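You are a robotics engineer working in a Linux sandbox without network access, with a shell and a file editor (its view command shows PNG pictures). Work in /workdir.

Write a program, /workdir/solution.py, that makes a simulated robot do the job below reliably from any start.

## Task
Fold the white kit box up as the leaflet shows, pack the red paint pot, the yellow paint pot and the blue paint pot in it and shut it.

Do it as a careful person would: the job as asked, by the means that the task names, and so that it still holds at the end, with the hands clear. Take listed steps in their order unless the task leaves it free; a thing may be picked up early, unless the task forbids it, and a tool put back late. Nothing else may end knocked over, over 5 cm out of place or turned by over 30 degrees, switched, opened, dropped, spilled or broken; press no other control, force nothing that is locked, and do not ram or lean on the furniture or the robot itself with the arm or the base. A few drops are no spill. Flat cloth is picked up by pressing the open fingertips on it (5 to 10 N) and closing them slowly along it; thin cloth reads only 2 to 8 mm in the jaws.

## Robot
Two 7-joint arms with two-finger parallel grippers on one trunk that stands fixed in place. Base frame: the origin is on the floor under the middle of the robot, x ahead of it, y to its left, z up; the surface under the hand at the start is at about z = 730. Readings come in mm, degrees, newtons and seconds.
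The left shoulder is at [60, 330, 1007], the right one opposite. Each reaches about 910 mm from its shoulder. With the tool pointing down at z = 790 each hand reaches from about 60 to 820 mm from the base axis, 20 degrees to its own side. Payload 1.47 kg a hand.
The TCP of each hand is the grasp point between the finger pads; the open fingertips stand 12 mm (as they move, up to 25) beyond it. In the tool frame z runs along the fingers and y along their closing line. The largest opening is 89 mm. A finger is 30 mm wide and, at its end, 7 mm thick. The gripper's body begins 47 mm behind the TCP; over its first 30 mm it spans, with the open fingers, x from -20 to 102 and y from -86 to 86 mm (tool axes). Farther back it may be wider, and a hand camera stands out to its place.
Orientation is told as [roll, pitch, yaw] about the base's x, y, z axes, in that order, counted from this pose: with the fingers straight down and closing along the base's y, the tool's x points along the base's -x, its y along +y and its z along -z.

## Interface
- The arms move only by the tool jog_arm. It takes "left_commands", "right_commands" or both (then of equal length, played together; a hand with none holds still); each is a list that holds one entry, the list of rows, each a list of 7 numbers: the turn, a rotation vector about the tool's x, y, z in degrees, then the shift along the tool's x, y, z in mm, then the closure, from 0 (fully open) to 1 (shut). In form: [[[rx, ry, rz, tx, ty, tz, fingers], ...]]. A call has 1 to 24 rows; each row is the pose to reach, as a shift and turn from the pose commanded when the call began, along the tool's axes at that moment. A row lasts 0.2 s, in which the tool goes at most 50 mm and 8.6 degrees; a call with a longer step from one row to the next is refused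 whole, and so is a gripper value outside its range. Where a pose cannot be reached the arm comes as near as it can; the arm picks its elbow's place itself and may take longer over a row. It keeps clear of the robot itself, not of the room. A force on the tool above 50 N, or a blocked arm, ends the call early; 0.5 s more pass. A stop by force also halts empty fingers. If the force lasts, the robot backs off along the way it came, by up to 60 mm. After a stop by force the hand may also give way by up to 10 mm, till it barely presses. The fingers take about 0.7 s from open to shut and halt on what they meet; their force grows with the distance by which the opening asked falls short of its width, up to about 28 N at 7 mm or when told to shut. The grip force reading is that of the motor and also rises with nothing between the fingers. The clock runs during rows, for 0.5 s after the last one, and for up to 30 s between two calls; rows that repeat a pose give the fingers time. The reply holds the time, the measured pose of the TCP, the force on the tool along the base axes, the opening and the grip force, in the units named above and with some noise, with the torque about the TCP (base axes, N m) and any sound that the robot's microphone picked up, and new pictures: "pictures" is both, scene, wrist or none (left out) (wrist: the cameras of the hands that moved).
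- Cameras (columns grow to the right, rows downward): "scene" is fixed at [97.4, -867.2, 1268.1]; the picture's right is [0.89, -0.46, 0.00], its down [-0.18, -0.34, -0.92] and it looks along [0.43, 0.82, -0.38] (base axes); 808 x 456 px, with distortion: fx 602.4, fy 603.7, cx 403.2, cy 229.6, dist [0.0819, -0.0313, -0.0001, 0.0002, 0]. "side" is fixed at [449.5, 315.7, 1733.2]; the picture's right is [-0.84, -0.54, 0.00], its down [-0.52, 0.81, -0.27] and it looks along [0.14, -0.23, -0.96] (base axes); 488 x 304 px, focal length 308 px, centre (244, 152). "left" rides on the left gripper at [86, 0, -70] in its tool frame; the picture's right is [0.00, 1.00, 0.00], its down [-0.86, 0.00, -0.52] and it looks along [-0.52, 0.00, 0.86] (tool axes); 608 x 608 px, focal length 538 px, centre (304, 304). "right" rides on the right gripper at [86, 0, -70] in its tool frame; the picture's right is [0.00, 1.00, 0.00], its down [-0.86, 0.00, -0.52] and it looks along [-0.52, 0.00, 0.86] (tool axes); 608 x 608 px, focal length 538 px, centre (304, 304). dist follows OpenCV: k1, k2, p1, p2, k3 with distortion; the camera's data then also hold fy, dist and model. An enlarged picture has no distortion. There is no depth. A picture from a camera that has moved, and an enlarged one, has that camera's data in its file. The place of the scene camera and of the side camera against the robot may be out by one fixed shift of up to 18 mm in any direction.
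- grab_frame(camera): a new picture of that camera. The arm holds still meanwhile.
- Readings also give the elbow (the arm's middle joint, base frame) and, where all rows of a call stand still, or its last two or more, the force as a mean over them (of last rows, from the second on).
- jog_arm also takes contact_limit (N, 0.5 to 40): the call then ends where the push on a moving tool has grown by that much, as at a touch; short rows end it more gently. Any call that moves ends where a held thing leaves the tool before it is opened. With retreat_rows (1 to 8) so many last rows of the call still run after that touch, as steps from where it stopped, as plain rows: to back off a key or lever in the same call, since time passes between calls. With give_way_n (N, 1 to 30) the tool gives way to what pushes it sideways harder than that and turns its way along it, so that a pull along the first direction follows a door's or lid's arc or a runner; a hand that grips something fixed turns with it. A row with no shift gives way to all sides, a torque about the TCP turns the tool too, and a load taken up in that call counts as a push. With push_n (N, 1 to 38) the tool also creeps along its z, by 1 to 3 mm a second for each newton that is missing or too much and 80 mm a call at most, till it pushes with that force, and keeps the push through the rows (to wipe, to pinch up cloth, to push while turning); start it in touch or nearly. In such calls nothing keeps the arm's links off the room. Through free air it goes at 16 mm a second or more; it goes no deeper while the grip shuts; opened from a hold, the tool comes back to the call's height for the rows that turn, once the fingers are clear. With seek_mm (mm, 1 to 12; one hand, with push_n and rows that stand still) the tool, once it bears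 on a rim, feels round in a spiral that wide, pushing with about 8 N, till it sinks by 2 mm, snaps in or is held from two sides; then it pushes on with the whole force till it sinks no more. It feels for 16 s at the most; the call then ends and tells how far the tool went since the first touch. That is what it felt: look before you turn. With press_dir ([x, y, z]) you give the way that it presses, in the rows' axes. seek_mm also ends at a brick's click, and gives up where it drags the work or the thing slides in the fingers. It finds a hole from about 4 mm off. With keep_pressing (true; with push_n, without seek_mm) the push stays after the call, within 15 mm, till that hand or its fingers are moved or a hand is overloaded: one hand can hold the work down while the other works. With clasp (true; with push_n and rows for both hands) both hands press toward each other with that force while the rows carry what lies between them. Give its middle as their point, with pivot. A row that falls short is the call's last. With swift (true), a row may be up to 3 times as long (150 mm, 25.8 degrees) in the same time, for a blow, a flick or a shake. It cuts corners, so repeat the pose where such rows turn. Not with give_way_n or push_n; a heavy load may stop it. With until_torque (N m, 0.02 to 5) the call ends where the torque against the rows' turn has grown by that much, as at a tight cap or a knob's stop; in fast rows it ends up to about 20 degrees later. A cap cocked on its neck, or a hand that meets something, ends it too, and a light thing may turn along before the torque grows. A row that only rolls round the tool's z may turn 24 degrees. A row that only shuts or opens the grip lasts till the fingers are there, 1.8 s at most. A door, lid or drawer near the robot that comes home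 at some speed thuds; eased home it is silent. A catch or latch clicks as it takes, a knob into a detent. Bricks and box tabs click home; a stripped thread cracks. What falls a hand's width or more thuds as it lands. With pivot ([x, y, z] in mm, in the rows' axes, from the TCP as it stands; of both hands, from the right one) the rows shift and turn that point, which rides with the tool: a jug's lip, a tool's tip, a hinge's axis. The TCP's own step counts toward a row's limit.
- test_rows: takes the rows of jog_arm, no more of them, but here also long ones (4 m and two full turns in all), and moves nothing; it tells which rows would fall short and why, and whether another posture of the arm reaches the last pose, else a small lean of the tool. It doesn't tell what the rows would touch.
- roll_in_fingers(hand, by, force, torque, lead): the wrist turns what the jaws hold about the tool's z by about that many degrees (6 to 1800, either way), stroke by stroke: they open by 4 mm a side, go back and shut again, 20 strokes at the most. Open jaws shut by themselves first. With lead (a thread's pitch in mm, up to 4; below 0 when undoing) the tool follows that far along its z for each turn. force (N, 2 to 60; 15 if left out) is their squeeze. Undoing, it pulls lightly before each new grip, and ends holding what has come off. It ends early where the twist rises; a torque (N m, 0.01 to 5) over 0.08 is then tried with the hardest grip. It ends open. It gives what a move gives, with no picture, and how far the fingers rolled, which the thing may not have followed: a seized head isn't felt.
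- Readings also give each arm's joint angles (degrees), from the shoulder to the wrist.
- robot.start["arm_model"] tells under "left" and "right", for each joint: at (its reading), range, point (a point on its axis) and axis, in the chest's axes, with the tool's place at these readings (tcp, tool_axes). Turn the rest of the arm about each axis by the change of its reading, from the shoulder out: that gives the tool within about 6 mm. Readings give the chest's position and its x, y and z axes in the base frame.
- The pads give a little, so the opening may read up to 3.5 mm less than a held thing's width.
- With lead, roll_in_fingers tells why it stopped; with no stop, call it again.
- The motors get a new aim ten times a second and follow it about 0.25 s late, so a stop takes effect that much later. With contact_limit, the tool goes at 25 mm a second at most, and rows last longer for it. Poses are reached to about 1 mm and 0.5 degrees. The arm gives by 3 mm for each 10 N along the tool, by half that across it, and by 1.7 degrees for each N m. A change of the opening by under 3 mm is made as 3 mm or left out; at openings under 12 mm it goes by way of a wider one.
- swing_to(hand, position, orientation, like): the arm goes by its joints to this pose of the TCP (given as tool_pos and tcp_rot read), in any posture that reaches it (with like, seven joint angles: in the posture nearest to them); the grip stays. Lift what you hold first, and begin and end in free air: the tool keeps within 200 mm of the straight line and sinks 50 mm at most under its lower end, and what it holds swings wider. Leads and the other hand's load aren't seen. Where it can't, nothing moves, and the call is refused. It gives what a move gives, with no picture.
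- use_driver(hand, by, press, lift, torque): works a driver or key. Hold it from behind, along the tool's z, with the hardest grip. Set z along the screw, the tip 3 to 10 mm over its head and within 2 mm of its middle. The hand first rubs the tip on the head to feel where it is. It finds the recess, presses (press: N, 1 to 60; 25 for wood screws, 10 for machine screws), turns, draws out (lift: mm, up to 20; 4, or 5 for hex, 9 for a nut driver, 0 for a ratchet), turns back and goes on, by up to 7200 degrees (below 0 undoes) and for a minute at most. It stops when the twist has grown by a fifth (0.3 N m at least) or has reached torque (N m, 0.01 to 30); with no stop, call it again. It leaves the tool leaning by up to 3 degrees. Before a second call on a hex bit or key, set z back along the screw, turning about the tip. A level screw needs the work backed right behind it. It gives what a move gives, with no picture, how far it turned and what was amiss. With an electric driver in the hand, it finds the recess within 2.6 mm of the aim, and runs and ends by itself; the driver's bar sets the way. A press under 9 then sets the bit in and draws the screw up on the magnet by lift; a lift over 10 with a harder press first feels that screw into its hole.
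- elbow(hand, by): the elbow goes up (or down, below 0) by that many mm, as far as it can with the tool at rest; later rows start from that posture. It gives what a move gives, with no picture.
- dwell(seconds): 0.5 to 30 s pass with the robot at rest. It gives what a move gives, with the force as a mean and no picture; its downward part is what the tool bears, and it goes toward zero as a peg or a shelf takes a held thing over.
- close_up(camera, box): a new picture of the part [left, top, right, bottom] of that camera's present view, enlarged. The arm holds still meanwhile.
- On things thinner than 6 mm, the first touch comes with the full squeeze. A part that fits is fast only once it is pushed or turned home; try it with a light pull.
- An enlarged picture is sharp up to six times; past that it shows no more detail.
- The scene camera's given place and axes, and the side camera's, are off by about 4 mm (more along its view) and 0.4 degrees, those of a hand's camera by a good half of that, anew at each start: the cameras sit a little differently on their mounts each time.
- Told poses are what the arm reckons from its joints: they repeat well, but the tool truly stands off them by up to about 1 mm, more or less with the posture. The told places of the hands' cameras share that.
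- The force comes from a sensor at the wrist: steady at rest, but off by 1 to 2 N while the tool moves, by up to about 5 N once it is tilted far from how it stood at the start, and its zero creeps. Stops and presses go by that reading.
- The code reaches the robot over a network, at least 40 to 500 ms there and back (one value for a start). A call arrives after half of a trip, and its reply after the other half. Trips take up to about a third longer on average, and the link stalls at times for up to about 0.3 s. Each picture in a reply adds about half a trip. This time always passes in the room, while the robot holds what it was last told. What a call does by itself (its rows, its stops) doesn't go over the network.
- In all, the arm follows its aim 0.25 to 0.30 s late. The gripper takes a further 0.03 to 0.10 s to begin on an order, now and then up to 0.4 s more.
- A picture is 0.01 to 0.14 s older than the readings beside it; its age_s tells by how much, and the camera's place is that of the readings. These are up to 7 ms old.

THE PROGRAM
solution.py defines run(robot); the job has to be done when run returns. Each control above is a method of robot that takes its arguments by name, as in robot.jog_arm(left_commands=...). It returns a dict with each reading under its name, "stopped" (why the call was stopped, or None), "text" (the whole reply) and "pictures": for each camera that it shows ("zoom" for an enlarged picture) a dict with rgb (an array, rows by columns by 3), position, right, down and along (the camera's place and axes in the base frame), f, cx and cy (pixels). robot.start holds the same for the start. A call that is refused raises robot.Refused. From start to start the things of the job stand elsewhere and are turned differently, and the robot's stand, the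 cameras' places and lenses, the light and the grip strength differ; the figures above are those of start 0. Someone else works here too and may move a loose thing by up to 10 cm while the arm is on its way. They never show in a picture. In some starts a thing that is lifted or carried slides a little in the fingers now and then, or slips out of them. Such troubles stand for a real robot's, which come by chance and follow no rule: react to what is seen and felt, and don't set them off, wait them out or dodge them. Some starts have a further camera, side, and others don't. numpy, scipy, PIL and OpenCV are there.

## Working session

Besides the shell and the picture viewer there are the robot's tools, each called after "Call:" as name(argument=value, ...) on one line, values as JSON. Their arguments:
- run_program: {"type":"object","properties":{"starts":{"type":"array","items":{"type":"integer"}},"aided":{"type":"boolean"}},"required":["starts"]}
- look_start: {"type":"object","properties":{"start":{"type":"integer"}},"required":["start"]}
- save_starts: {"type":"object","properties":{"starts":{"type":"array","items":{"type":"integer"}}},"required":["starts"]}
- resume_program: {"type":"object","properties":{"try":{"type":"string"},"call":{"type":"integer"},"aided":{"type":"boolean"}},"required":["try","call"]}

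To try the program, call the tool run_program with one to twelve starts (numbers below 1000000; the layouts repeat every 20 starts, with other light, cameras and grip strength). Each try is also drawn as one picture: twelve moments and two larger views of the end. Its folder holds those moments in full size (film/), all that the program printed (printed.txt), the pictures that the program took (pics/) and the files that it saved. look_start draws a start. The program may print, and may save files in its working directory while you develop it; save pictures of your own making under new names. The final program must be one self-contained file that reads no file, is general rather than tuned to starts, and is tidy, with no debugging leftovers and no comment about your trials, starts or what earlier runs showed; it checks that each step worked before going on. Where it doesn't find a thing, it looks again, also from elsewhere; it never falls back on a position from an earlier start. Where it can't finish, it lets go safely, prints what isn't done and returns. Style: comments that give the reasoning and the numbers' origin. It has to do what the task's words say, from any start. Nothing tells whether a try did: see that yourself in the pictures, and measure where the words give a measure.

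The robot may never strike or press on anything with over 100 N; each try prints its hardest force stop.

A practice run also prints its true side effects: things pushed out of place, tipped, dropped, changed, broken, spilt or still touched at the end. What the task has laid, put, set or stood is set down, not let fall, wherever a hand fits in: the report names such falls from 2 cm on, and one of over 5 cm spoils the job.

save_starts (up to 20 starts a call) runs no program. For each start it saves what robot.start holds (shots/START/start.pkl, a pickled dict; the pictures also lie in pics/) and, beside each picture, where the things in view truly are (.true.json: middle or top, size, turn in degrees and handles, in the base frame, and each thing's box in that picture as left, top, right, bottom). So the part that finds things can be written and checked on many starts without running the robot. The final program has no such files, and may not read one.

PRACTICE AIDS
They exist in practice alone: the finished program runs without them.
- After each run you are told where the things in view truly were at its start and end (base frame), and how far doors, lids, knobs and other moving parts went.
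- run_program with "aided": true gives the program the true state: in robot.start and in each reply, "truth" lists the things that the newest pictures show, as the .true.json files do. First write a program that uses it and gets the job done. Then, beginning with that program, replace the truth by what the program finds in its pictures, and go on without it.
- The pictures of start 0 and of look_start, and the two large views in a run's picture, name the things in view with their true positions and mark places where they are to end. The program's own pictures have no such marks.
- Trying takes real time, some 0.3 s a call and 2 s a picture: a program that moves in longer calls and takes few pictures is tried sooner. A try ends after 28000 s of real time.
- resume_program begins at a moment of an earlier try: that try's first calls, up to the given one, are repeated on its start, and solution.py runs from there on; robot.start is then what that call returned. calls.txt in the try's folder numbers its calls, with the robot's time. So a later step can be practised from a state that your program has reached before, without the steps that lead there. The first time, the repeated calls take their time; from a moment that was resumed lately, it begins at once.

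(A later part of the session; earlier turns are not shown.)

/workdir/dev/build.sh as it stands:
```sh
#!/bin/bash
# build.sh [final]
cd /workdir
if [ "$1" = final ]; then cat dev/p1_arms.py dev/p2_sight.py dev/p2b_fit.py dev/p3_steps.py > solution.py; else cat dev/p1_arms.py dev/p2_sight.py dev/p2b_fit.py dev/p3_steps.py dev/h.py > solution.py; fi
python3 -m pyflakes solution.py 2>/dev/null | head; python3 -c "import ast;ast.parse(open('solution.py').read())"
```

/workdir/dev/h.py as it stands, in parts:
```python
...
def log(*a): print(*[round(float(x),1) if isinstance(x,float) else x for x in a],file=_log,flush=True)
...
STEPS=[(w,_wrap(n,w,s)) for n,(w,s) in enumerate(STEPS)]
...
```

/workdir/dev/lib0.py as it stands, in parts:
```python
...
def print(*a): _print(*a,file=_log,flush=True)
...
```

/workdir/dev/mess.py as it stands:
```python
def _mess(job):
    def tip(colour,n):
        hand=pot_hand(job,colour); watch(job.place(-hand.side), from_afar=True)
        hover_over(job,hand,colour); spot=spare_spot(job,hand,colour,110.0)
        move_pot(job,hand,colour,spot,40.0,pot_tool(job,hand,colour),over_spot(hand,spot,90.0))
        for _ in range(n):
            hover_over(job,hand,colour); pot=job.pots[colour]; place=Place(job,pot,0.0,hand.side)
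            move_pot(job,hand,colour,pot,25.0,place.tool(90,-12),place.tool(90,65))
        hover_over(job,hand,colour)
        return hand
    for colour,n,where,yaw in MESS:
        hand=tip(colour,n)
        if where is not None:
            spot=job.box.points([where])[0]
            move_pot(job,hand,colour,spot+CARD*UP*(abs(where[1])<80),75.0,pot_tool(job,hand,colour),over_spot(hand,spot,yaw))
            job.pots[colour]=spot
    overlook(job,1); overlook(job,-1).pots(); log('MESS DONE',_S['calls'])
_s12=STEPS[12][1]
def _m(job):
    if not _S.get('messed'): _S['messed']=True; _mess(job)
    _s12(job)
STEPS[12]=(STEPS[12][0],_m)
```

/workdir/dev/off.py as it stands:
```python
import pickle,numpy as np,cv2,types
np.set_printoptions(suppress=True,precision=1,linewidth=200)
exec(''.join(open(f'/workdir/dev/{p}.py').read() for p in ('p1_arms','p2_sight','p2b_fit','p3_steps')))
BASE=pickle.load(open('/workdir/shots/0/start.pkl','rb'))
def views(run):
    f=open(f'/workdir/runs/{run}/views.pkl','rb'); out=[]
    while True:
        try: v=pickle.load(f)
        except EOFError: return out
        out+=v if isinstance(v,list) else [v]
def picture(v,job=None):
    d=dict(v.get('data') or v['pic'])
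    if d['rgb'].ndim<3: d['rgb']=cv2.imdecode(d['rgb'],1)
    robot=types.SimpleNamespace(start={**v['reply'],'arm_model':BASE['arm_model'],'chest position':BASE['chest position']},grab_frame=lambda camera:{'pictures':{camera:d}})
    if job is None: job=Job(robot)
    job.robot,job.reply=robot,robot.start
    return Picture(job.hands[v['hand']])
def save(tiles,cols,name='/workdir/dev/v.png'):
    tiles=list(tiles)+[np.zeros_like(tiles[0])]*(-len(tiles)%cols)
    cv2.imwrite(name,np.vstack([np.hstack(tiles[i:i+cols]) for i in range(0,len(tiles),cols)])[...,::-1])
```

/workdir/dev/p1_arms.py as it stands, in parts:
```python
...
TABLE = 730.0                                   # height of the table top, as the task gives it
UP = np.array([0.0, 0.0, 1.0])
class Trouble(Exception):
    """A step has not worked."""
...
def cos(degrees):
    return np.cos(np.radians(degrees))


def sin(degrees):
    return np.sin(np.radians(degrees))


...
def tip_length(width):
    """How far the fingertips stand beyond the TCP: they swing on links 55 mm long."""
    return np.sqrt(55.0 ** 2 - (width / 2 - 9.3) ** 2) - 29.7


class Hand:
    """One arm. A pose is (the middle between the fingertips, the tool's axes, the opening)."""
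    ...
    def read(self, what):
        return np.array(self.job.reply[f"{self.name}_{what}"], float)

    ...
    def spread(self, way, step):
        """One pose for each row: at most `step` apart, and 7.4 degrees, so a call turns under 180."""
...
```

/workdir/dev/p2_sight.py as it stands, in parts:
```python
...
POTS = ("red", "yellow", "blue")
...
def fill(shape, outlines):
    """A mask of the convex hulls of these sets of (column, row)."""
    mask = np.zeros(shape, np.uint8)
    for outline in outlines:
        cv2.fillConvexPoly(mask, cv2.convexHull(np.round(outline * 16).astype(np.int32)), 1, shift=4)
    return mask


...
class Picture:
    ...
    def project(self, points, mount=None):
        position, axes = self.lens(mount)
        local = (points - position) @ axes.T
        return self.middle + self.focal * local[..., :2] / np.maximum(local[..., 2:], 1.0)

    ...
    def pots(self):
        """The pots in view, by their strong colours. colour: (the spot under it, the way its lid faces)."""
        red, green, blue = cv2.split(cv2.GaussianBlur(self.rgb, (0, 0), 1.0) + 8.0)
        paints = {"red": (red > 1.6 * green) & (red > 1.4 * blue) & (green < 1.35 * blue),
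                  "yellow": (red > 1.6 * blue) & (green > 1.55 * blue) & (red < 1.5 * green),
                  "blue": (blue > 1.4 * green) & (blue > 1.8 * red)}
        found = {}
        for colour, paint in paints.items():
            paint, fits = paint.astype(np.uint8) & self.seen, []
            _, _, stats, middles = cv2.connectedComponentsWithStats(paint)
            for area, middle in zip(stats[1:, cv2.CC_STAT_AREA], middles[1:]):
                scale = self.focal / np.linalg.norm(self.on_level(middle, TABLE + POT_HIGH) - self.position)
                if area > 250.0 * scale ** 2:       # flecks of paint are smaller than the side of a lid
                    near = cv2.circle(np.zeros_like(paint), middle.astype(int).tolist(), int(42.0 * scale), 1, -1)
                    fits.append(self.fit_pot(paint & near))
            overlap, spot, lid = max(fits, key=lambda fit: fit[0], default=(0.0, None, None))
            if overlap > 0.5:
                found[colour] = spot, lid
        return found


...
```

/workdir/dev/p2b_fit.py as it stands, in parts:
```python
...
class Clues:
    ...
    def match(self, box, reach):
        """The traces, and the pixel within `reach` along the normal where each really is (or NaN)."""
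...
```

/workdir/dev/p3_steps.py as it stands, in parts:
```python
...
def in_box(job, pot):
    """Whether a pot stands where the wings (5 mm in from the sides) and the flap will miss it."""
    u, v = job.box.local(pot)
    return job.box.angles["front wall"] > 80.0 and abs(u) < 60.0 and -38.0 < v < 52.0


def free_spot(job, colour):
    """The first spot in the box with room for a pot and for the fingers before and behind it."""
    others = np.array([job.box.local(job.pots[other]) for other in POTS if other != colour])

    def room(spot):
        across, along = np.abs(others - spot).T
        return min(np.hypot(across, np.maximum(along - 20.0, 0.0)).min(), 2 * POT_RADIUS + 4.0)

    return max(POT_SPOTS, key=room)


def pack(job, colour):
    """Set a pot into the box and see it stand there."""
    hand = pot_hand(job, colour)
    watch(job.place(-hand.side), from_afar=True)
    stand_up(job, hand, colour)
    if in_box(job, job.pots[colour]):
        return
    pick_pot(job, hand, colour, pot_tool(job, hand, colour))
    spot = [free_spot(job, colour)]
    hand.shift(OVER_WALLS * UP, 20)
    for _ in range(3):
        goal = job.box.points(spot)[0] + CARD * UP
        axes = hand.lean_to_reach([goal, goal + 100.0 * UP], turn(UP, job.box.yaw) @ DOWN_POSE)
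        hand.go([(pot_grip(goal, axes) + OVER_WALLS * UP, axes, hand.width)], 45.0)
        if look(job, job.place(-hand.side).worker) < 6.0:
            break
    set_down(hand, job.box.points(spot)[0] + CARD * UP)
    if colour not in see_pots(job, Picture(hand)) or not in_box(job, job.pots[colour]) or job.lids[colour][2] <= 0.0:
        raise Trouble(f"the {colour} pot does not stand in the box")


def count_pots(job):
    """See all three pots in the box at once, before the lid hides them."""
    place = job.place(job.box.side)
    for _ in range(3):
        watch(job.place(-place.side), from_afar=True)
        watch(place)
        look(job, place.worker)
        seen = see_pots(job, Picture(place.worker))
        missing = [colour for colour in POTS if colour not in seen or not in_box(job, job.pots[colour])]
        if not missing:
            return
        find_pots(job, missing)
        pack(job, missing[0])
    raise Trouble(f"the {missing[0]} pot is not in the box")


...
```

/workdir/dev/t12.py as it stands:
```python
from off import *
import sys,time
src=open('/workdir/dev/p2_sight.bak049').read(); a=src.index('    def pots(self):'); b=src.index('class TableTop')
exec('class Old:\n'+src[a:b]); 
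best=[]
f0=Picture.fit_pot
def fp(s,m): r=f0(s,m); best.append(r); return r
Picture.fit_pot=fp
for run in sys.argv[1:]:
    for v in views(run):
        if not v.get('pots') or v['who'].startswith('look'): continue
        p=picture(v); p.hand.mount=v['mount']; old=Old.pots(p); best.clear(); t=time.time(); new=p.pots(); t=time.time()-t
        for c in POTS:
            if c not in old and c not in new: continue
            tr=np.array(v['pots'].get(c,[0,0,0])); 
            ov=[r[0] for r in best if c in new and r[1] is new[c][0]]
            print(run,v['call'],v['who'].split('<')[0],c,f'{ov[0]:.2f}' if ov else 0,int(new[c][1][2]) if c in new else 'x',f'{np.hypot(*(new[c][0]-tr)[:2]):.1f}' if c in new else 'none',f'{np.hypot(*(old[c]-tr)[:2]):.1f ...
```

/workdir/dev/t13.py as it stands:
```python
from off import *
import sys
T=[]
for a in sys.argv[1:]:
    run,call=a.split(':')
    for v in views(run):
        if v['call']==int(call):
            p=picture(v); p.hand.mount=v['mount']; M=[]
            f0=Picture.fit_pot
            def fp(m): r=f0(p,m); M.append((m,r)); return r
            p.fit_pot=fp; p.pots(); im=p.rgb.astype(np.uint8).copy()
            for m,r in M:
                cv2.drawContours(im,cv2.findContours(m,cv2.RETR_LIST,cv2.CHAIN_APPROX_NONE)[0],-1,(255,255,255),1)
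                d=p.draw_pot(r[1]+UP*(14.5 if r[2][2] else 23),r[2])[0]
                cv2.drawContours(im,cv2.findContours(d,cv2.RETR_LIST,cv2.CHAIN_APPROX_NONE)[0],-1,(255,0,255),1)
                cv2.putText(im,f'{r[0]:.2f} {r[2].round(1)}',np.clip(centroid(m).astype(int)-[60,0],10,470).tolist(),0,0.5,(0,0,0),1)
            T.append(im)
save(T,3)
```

Call:
resume_program(try="048_start55", call=310, aided=true)

```text
start 55: the program ran to its end; ended at 1141 s after 251 calls; force stops 0; side effects: none; picture: runs/051_start55/film.png
truly, at the start (base frame, mm): white kit box middle [594.0, 122.0, 731.0], turned 5.0 degrees; red paint pot middle [793.0, -90.0, 744.0], turned -156.0 degrees; white kit box inside top [594.0, 124.0, 733.0], turned 5.0 degrees; yellow paint pot middle [568.0, -201.0, 744.0], turned -22.0 degrees; blue paint pot middle [661.0, -135.0, 744.0], turned -7.0 degrees; white kit box inner wall middle [608.0, -50.0, 731.0], turned to -0.0 degrees (shut 90.0, open 0.0); white kit box left back ear middle [462.0, 224.0, 731.0], turned to 0.0 degrees (shut 90.0, open 0.0); white kit box left side middle [471.0, 112.0, 731.0], turned to 0.0 degrees (shut 90.0, open 0.0); white kit box wall top middle [606.0, -21.0, 731.0], turned to -0.0 degrees (shut 90.0, open 0.0); white kit box front wall middle [603.0, 9.0, 731.0], turned to -0.0 degrees (shut 90.0, open 0.0); white kit box left front ear middle [481.0, 0.0, 731.0], turned to -0.0 degrees (shut 90.0, open 0.0); white kit box left lid wing middle [464.0, 337.0, 731.0], turned to 0.0 degrees (shut 90.0, open 0.0); white kit box back wall middle [585.0, 235.0, 731.0], turned to -0.0 degrees (shut 90.0, open 0.0); white kit box lid middle [576.0, 343.0, 731.0], turned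 to 0.0 degrees (shut 90.0, open 0.0); white kit box right front ear middle [726.0, 20.0, 731.0], turned to -0.0 degrees (shut 90.0, open 0.0); white kit box right back ear middle [708.0, 244.0, 731.0], turned to 0.0 degrees (shut 90.0, open 0.0)
truly, at the end (base frame, mm): white kit box middle [520.0, 29.0, 731.0], turned 1.0 degrees; red paint pot middle [567.0, 57.0, 747.0], turned 122.0 degrees; white kit box inside top [520.0, 31.0, 733.0], turned 1.0 degrees; yellow paint pot middle [521.0, 7.0, 747.0], turned -108.0 degrees; blue paint pot middle [472.0, 56.0, 747.0], turned 90.0 degrees; white kit box right back ear middle [586.0, 116.0, 759.0], turned to 86.8 degrees (shut 90.0, open 0.0); white kit box left back ear middle [450.0, 114.0, 759.0], turned to 85.5 degrees (shut 90.0, open 0.0); white kit box back wall middle [518.0, 143.0, 732.0], turned to 0.0 degrees (shut 90.0, open 0.0); white kit box right lid wing middle [605.0, 256.0, 752.0], turned to 96.8 degrees (shut 90.0, open 0.0); white kit box left lid wing middle [426.0, 252.0, 752.0], turned to 97.1 degrees (shut 90.0, open 0.0); white kit box lid middle [516.0, 251.0, 732.0], turned to -0.0 degrees (shut 90.0, open 0.0); white kit box right side middle [617.0, 31.0, 758.0], turned to 88.9 degrees (shut 90.0, open 0.0); white kit box left side middle [423.0, 28.0, 758.0], turned to 88.9 degrees (shut 90.0, open 0.0); white kit box lid flap middle [514.0, 345.0, 749.0], turned to 54.1 degrees (shut 90.0, open 0.0); white kit box wall top middle [521.0, -54.0, 785.0], turned to 83.5 degrees (shut 90.0, open 0.0); white kit box inner wall middle [521.0, -50.0, 759.0], turned to 95.7 degrees (shut 90.0, open 0.0)
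truly, parts that move: white kit box inner wall turns from 90 (shut) to 0 (open) degrees: -0 at the start, -0 to 95.7 on the way, 95.7 at the end; white kit box left back ear turns from 90 (shut) to 0 (open) degrees: 0 at the start, 0 to 85.5 on the way, 85.5 at the end; white kit box left side turns from 90 (shut) to 0 (open) degrees: 0 at the start, 0 to 88.9 on the way, 88.9 at the end; white kit box wall top turns from 90 (shut) to 0 (open) degrees: -0 at the start, -0 to 83.5 on the way, 83.5 at the end; white kit box front wall turns from 90 (shut) to 0 (open) degrees: -0 at the start, -0 to 89.5 on the way, 89.5 at the end; white kit box left front ear turns from 90 (shut) to 0 (open) degrees: -0 at the start, -0 to 89.6 on the way, 89.6 at the end; white kit box left lid wing turns from 90 (shut) to 0 (open) degrees: 0 at the start, 0 to 97.1 on the way, 97.1 at the end; white kit box back wall turns from 90 (shut) to 0 (open) degrees: -0 at the start, -0 to 0.1 on the way, 0 at the end
Could not count the pots: the blue pot does not stand in the box.
```

```bash
cd /workdir; grep -E "POTS|STEP|TROUBLE|MESS|NOTE|CLOSE|DONE" runs/051_start55/log.txt | sed 's/paint pot//g; s/\.0//g' | cut -c1-250
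```

```text
POTS 313 red [793.  -87.9] lid [0. 0. 1.] true [[793, -90, 744], 0]
POTS 326 red [ 724.8 -197.1] lid [0. 0. 1.] true [[725, -199, 744], 0]
POTS 339 red [ 724.4 -200.3] lid [ 0.1 -1.   0. ] true [[725, -204, 753], 87]
POTS 352 red [ 726.7 -213.8] lid [-0. -0. -1.] true [[727, -216, 744], 180]
POTS 354 red [ 726.7 -214. ] lid [-0. -0. -1.] true [[727, -216, 744], 180]
POTS 356 red [ 724.5 -216.5] lid [-0. -0. -1.] true [[727, -216, 744], 180] yellow [ 567.5 -199.7] lid [0. 0. 1.] true [[568, -201, 744], 0]
POTS 369 red [ 725.7 -215.8] lid [-0. -0. -1.] true [[727, -216, 744], 180] yellow [ 566.9 -200.1] lid [0. 0. 1.] true [[567, -202, 744], 0]
POTS 382 red [ 725.2 -215.7] lid [-0. -0. -1.] true [[727, -216, 744], 180] yellow [ 563.6 -205.8] lid [ 0.1 -1.   0. ] true [[564, -209, 753], 87]
POTS 395 blue [ 660.9 -133.8] lid [0. 0. 1.] true [[661, -135, 744], 0]
POTS 408 blue [ 634.7 -148.4] lid [0. 0. 1.] true [[635, -150, 744], 0]
POTS 421 blue [ 633.9 -152.6] lid [-0. -1.  0.] true [[634, -155, 753], 87]
POTS 434 blue [ 633.3 -163.4] lid [-0. -0. -1.] true [[634, -165, 744], 180]
POTS 449 red [ 726.4 -215.2] lid [0. 0. 1.] true [[727, -216, 744], 180] yellow [ 549.2 -119.5] lid [-0.8 -0.6  0. ] true [[548, -121, 753], 87] blue [459.4  10. ] lid [0. 0. 1.] true [[460, 8, 747], 180]
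MESS DONE 449
STEP 12 pack the red pot call 449 t 929.8
POTS 452 red [ 726.7 -214. ] lid [-0. -0. -1.] true [[727, -216, 744], 180]
POTS 465 red [ 728.7 -223.3] lid [0. 1. 0.] true [[729, -224, 753], 87]
POTS 478 red [ 728.2 -234.2] lid [0. 0. 1.] true [[729, -236, 744], 0]
POTS 491 red [568.1  58.3] lid [0. 0. 1.] true [[567, 57, 747], 0]
STEP 13 pack the yellow pot call 491 t 1012.9
POTS 493 yellow [ 548.3 -118.7] lid [-0.8 -0.6  0. ] true [[548, -121, 753], 87]
POTS 506 yellow [ 547.7 -136.3] lid [-0. -1.  0.] true [[548, -139, 752], 87]
POTS 520 yellow [ 546.9 -133.8] lid [0. 0. 1.] true [[547, -136, 744], 0]
POTS 533 red [570.1  59.3] lid [0. 0. 1.] true [[567, 57, 747], 0] yellow [522.5   8.8] lid [0. 0. 1.] true [[521, 7, 747], 0] blue [460.1   9.9] lid [0. 0. 1.] true [[460, 8, 747], 180]
STEP 14 pack the blue pot call 533 t 1092.5
POTS 535 red [572.   59.9] lid [0. 0. 1.] true [[567, 57, 747], 0] yellow [524.    9.3] lid [0. 0. 1.] true [[521, 7, 747], 0] blue [460.5  11.1] lid [0. 0. 1.] true [[460, 8, 747], 180]
STEP 15 count the pots call 535 t 1094.2
POTS 539 red [568.  56.] lid [0. 0. 1.] true [[567, 57, 747], 0] yellow [521.4   5.9] lid [0. 0. 1.] true [[521, 7, 747], 0]
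POTS 541 red [567.7  58.2] lid [0. 0. 1.] true [[567, 57, 747], 0] yellow [521.1   8.5] lid [0. 0. 1.] true [[521, 7, 747], 0] blue [459.7  10. ] lid [0. 0. 1.] true [[460, 8, 747], 180]
POTS 544 red [571.6  59.6] lid [0. 0. 1.] true [[567, 57, 747], 0] yellow [523.7   9.1] lid [0. 0. 1.] true [[521, 7, 747], 0] blue [459.7  11.4] lid [0. 0. 1.] true [[460, 8, 747], 180]
POTS 557 red [571.3  58.3] lid [0. 0. 1.] true [[567, 57, 747], 0] yellow [523.4   7.8] lid [0. 0. 1.] true [[521, 7, 747], 0] blue [473.   58.3] lid [-0. -0. -1.] true [[472, 56, 747], 180]
TROUBLE the blue pot does not stand in the box
STEP 15 count the pots call 557 t 1132.3
POTS 561 red [567.8  56. ] lid [0. 0. 1.] true [[567, 57, 747], 0] yellow [521.3   6.1] lid [0. 0. 1.] true [[521, 7, 747], 0] blue [472.3  55. ] lid [-0. -0. -1.] true [[472, 56, 747], 180]
DONE t 1140.2
```

```bash
cd /workdir/dev; python3 t13.py 051_start55:535 051_start55:544 051_start55:557 051_start55:533 051_start55:434 051_start55:452
```

```text
(no output)
```

View /workdir/dev/v.png

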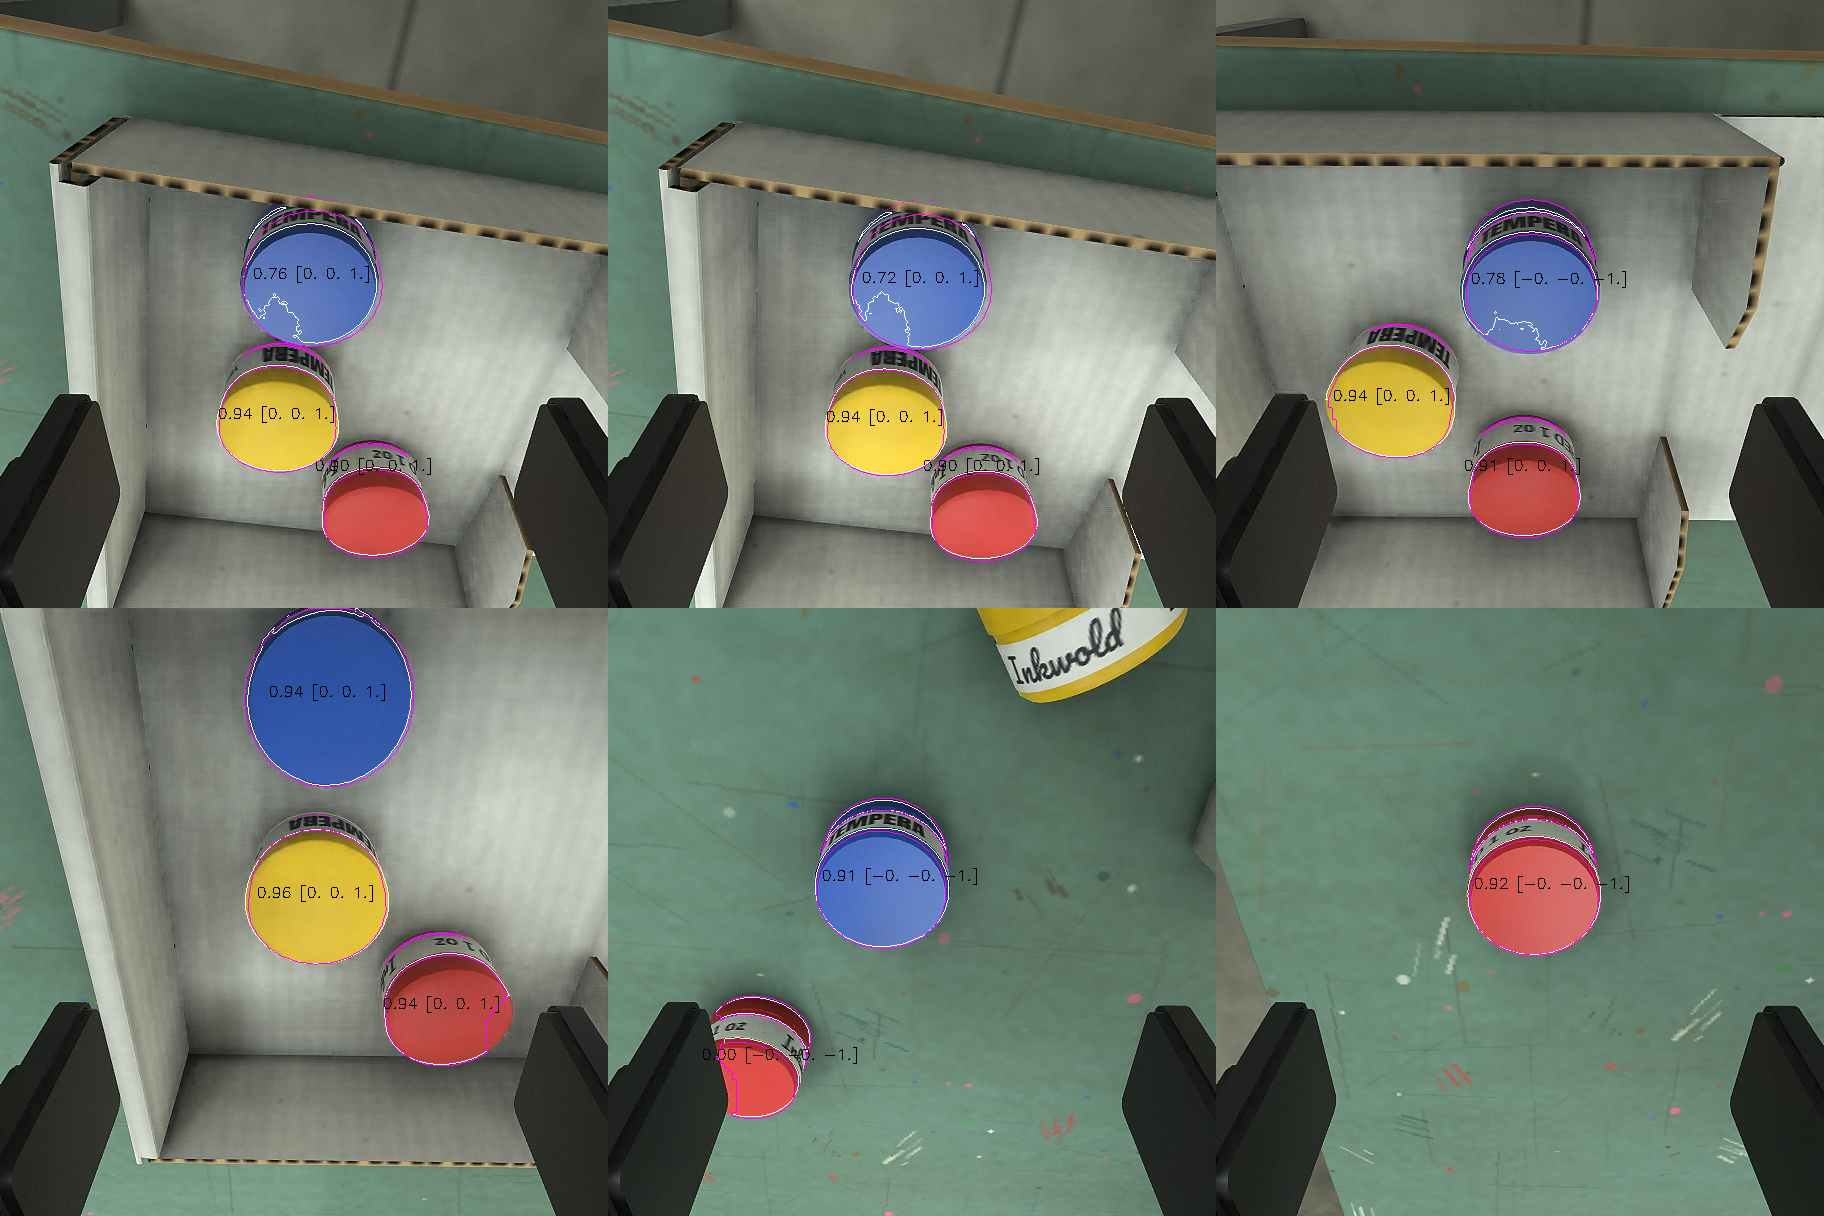

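```bash
cd /workdir/dev; cat > t15.py <<'E'
from off import *
import sys
R={c:[] for c in POTS}; B=[]
for run in sys.argv[1:]:
    for v in views(run):
        if not v.get('pots') or v['who'].startswith('look'): continue
        p=picture(v); p.hand.mount=v['mount']; im=np.log(cv2.GaussianBlur(p.rgb,(0,0),1.0)+8.0); far=p.seen.copy()
        seen=p.pots()
        for c,(s,l) in seen.items():
            t=np.arange(0,360,15.); ring=np.c_[cos(t),sin(t),0*t]
            if l[2]:
                m=fill(far.shape,[p.project(s+29*UP+18*ring)])&p.seen
                x=im[m>0]; 
                if len(x)>50: R[c].append((run,v['call'],np.percentile(np.c_[x[:,0]-x[:,1],x[:,0]-x[:,2],x[:,1]-x[:,2]],[3,97],axis=0)))
        for c,s in v['pots'].items():
            t=np.arange(0,360,15.); ring=np.c_[cos(t),sin(t),0*t]; s=np.array(s)
            far&=1-fill(far.shape,[p.project(np.r_[s+20*UP+32*ring,s-20*UP+32*ring])])
        if len(v['pots'])==3 or 'hover' in v['who']:
            x=im[cv2.erode(far,np.ones((5,5),np.uint8))>0]; B.append(np.percentile(np.c_[x[:,0]-x[:,1],x[:,0]-x[:,2],x[:,1]-x[:,2]],[1,99],axis=0))
np.set_printoptions(precision=2)
print('      r/g r/b g/b')
for c in POTS:
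    A=np.exp([r[2] for r in R[c]]); print(c,len(A),'min',A[:,0].min(0),'p2',np.percentile(A[:,0],2,axis=0),'p98',np.percentile(A[:,1],98,axis=0),'max',A[:,1].max(0))
B=np.exp(B); print('bg',B[:,0].min(0),np.percentile(B[:,0],5,axis=0),np.percentile(B[:,1],95,axis=0),B[:,1].max(0))
E
python3 t15.py $(ls ../runs | grep -E "^(04[489]|051)" )
```

```text
      r/g r/b g/b
red 358 min [1.52 1.55 0.94] p2 [2.12 2.05 0.95] p98 [2.92 3.18 1.11] max [3.02 3.28 1.12]
yellow 340 min [1.01 2.16 1.97] p2 [1.05 2.36 2.12] p98 [1.23 4.59 3.88] max [1.25 4.92 4.03]
blue 323 min [0.59 0.31 0.5 ] p2 [0.62 0.31 0.5 ] p98 [0.79 0.51 0.65] max [0.81 0.56 0.69]
bg [0.73 0.75 0.91] [0.75 0.79 0.96] [1.13 1.45 1.29] [1.28 1.91 1.52]
```

```bash
cd /workdir/dev; python3 - <<'E'
s=open('p2_sight.py').read()
a=s.index('        paints = {"red"'); b=s.index('        found = {}\n        for colour, paint')
s=s[:a]+'''        # Each ratio lies midway between a lid with a sheen on it and the table, the card or its brown edge.
        paints = {"red": (red > 1.4 * green) & (red > 1.35 * blue) & (green < 1.25 * blue),
                  "yellow": (red > 1.8 * blue) & (green > 1.7 * blue) & (red < 1.45 * green),
                  "blue": (blue > 1.25 * green) & (blue > 1.5 * red)}
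'''+s[b:]
open('p2_sight.py','w').write(s)
s=open('p3_steps.py').read()
s=s.replace('''def free_spot(job, colour):''','''def packed(job, colour):
    return in_box(job, job.pots[colour]) and job.lids[colour][2] > 0.0


def free_spot(job, colour):''')
s=s.replace('''    if in_box(job, job.pots[colour]):
        return
    pick_pot''','''    if packed(job, colour):
        return
    pick_pot''')
s=s.replace("or not in_box(job, job.pots[colour]) or job.lids[colour][2] <= 0.0:","or not packed(job, colour):")
s=s.replace("if colour not in seen or not in_box(job, job.pots[colour])]","if colour not in seen or not packed(job, colour)]")
open('p3_steps.py','w').write(s)
E
python3 t12.py $(ls ../runs | grep -E "^04[489]" ) > /tmp/t12.txt; wc -l /tmp/t12.txt; awk '$6!=1 || $5<0.85 || $7>9' /tmp/t12.txt; awk '{print $10}' /tmp/t12.txt | sort -n | tail -1; awk '$3=="hover_over"{n+=$7;o+=$8;k++}END{print n/k,o/k}' /tmp/t12.txt; python3 t12.py 050_start55 051_start55 | awk '$6!=1 || $5<0.9' | cut -d' ' -f2-7 | column -c 200
```

```text
992 /tmp/t12.txt
044_start20 330 hover_over blue 0 x none 3.3 0.44 3
044_start22 393 hover_over blue 0 x none 4.8 0.31 2
044_start23 16 calibrate red 0 x none 2.8 0.16 1
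044_start36 50 hover_over blue 0.83 1 4.3 none 0.48 3
044_start36 339 hover_over blue 0.84 1 4.5 5.2 0.48 3
048_start42 351 hover_over blue 0.83 1 6.2 4.8 0.31 2
048_start55 328 hover_over blue 0 x none 2.7 0.29 2
048_start59 69 overlook blue 0 x none 3.0 0.16 1
048_start59 330 hover_over yellow 0 x none 2.3 0.30 2
048_start59 343 pack blue 0 x none 4.1 0.30 2
3
1.44059 1.64752bash: column: command not found
```

```bash
cd /workdir
cat > dev/fault.py <<'E'
import random as _rd
_go1=Hand.go
_N={2:8,3:22,4:24,5:14,6:14,7:8,8:36,9:22,10:22,11:22,12:7,13:7,14:7,16:45}
def _fgo(s,way,step=30.0,settle=0,touch=None):
    n=[w for w,_ in STEPS].index(_S['step'])
    if 'rng' not in _S: _S['rng']=_rd.Random(str(s.job.robot.start['left_tool_pos'])+str(s.job.robot.start['pictures']['left']['rgb'][:3,:3].sum() if 'pictures' in s.job.robot.start and 'left' in s.job.robot.start['pictures'] else 0)+str(SEED)); _S['at']={k:_S['rng'].randrange(v) for k,v in _N.items() if k in FAULTS}; log('FAULTS',_S['at'])
    f=_sys._getframe(1); names=[]
    while f: names.append(f.f_code.co_name); f=f.f_back
    if n in _S['at'] and way[-1][0][2]<TABLE+75 and 'let_go' not in names and 'press' not in names[:2]:
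        _S['at'][n]-=1
        if _S['at'][n]==-1:
            P=s.spread(way,step); k=_S['rng'].randint(1,len(P)); log('FAULT in',names[:4],k,'of',len(P))
            _go1(s,[(t+a[:,2]*tip_length(w),a,w) for t,a,w in P[:k]],step*1.05,0,touch)
            raise Trouble('injected')
    return _go1(s,way,step,settle,touch)
Hand.go=_fgo
E
cat > dev/opts.py <<'E'
USE_TRUTH=False; RESUME=None; LAST=99; TRIES=3
SEED=1; FAULTS=range(20)
INJECT=open('/workdir/dev/fault.py').read()
E
python3 - <<'E'
import re,collections
for run in ('048_start55','048_start42'):
    n=None;c=collections.Counter()
    for l in open(f'/workdir/runs/{run}/log.txt'):
        if l.startswith('STEP'): n=int(l.split()[1])
        m=re.match(r' \d+ [lr] (\S+) \[\s*(\S+)\s+(\S+)\s+([-\d.]+)\s*\]',l)
        if m and float(m[4])<75 and not m[1].startswith('press<'): c[n]+=1
    print(dict(c))
E
dev/build.sh
```

```text
{3: 17, 4: 23, 5: 6, 6: 6, 8: 33, 9: 21, 10: 19, 11: 17, 12: 6, 13: 6, 14: 6, 16: 29}
{2: 9, 3: 17, 4: 23, 5: 6, 6: 6, 8: 32, 9: 22, 10: 17, 11: 29, 12: 6, 13: 6, 14: 6, 16: 29}
```

```bash
cd /workdir; sed -i 's/^_N=.*/_N={2:8,3:17,4:23,5:6,6:6,8:32,9:20,10:17,11:17,12:6,16:29}/' dev/fault.py; dev/build.sh
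```

```text
(no output)
```

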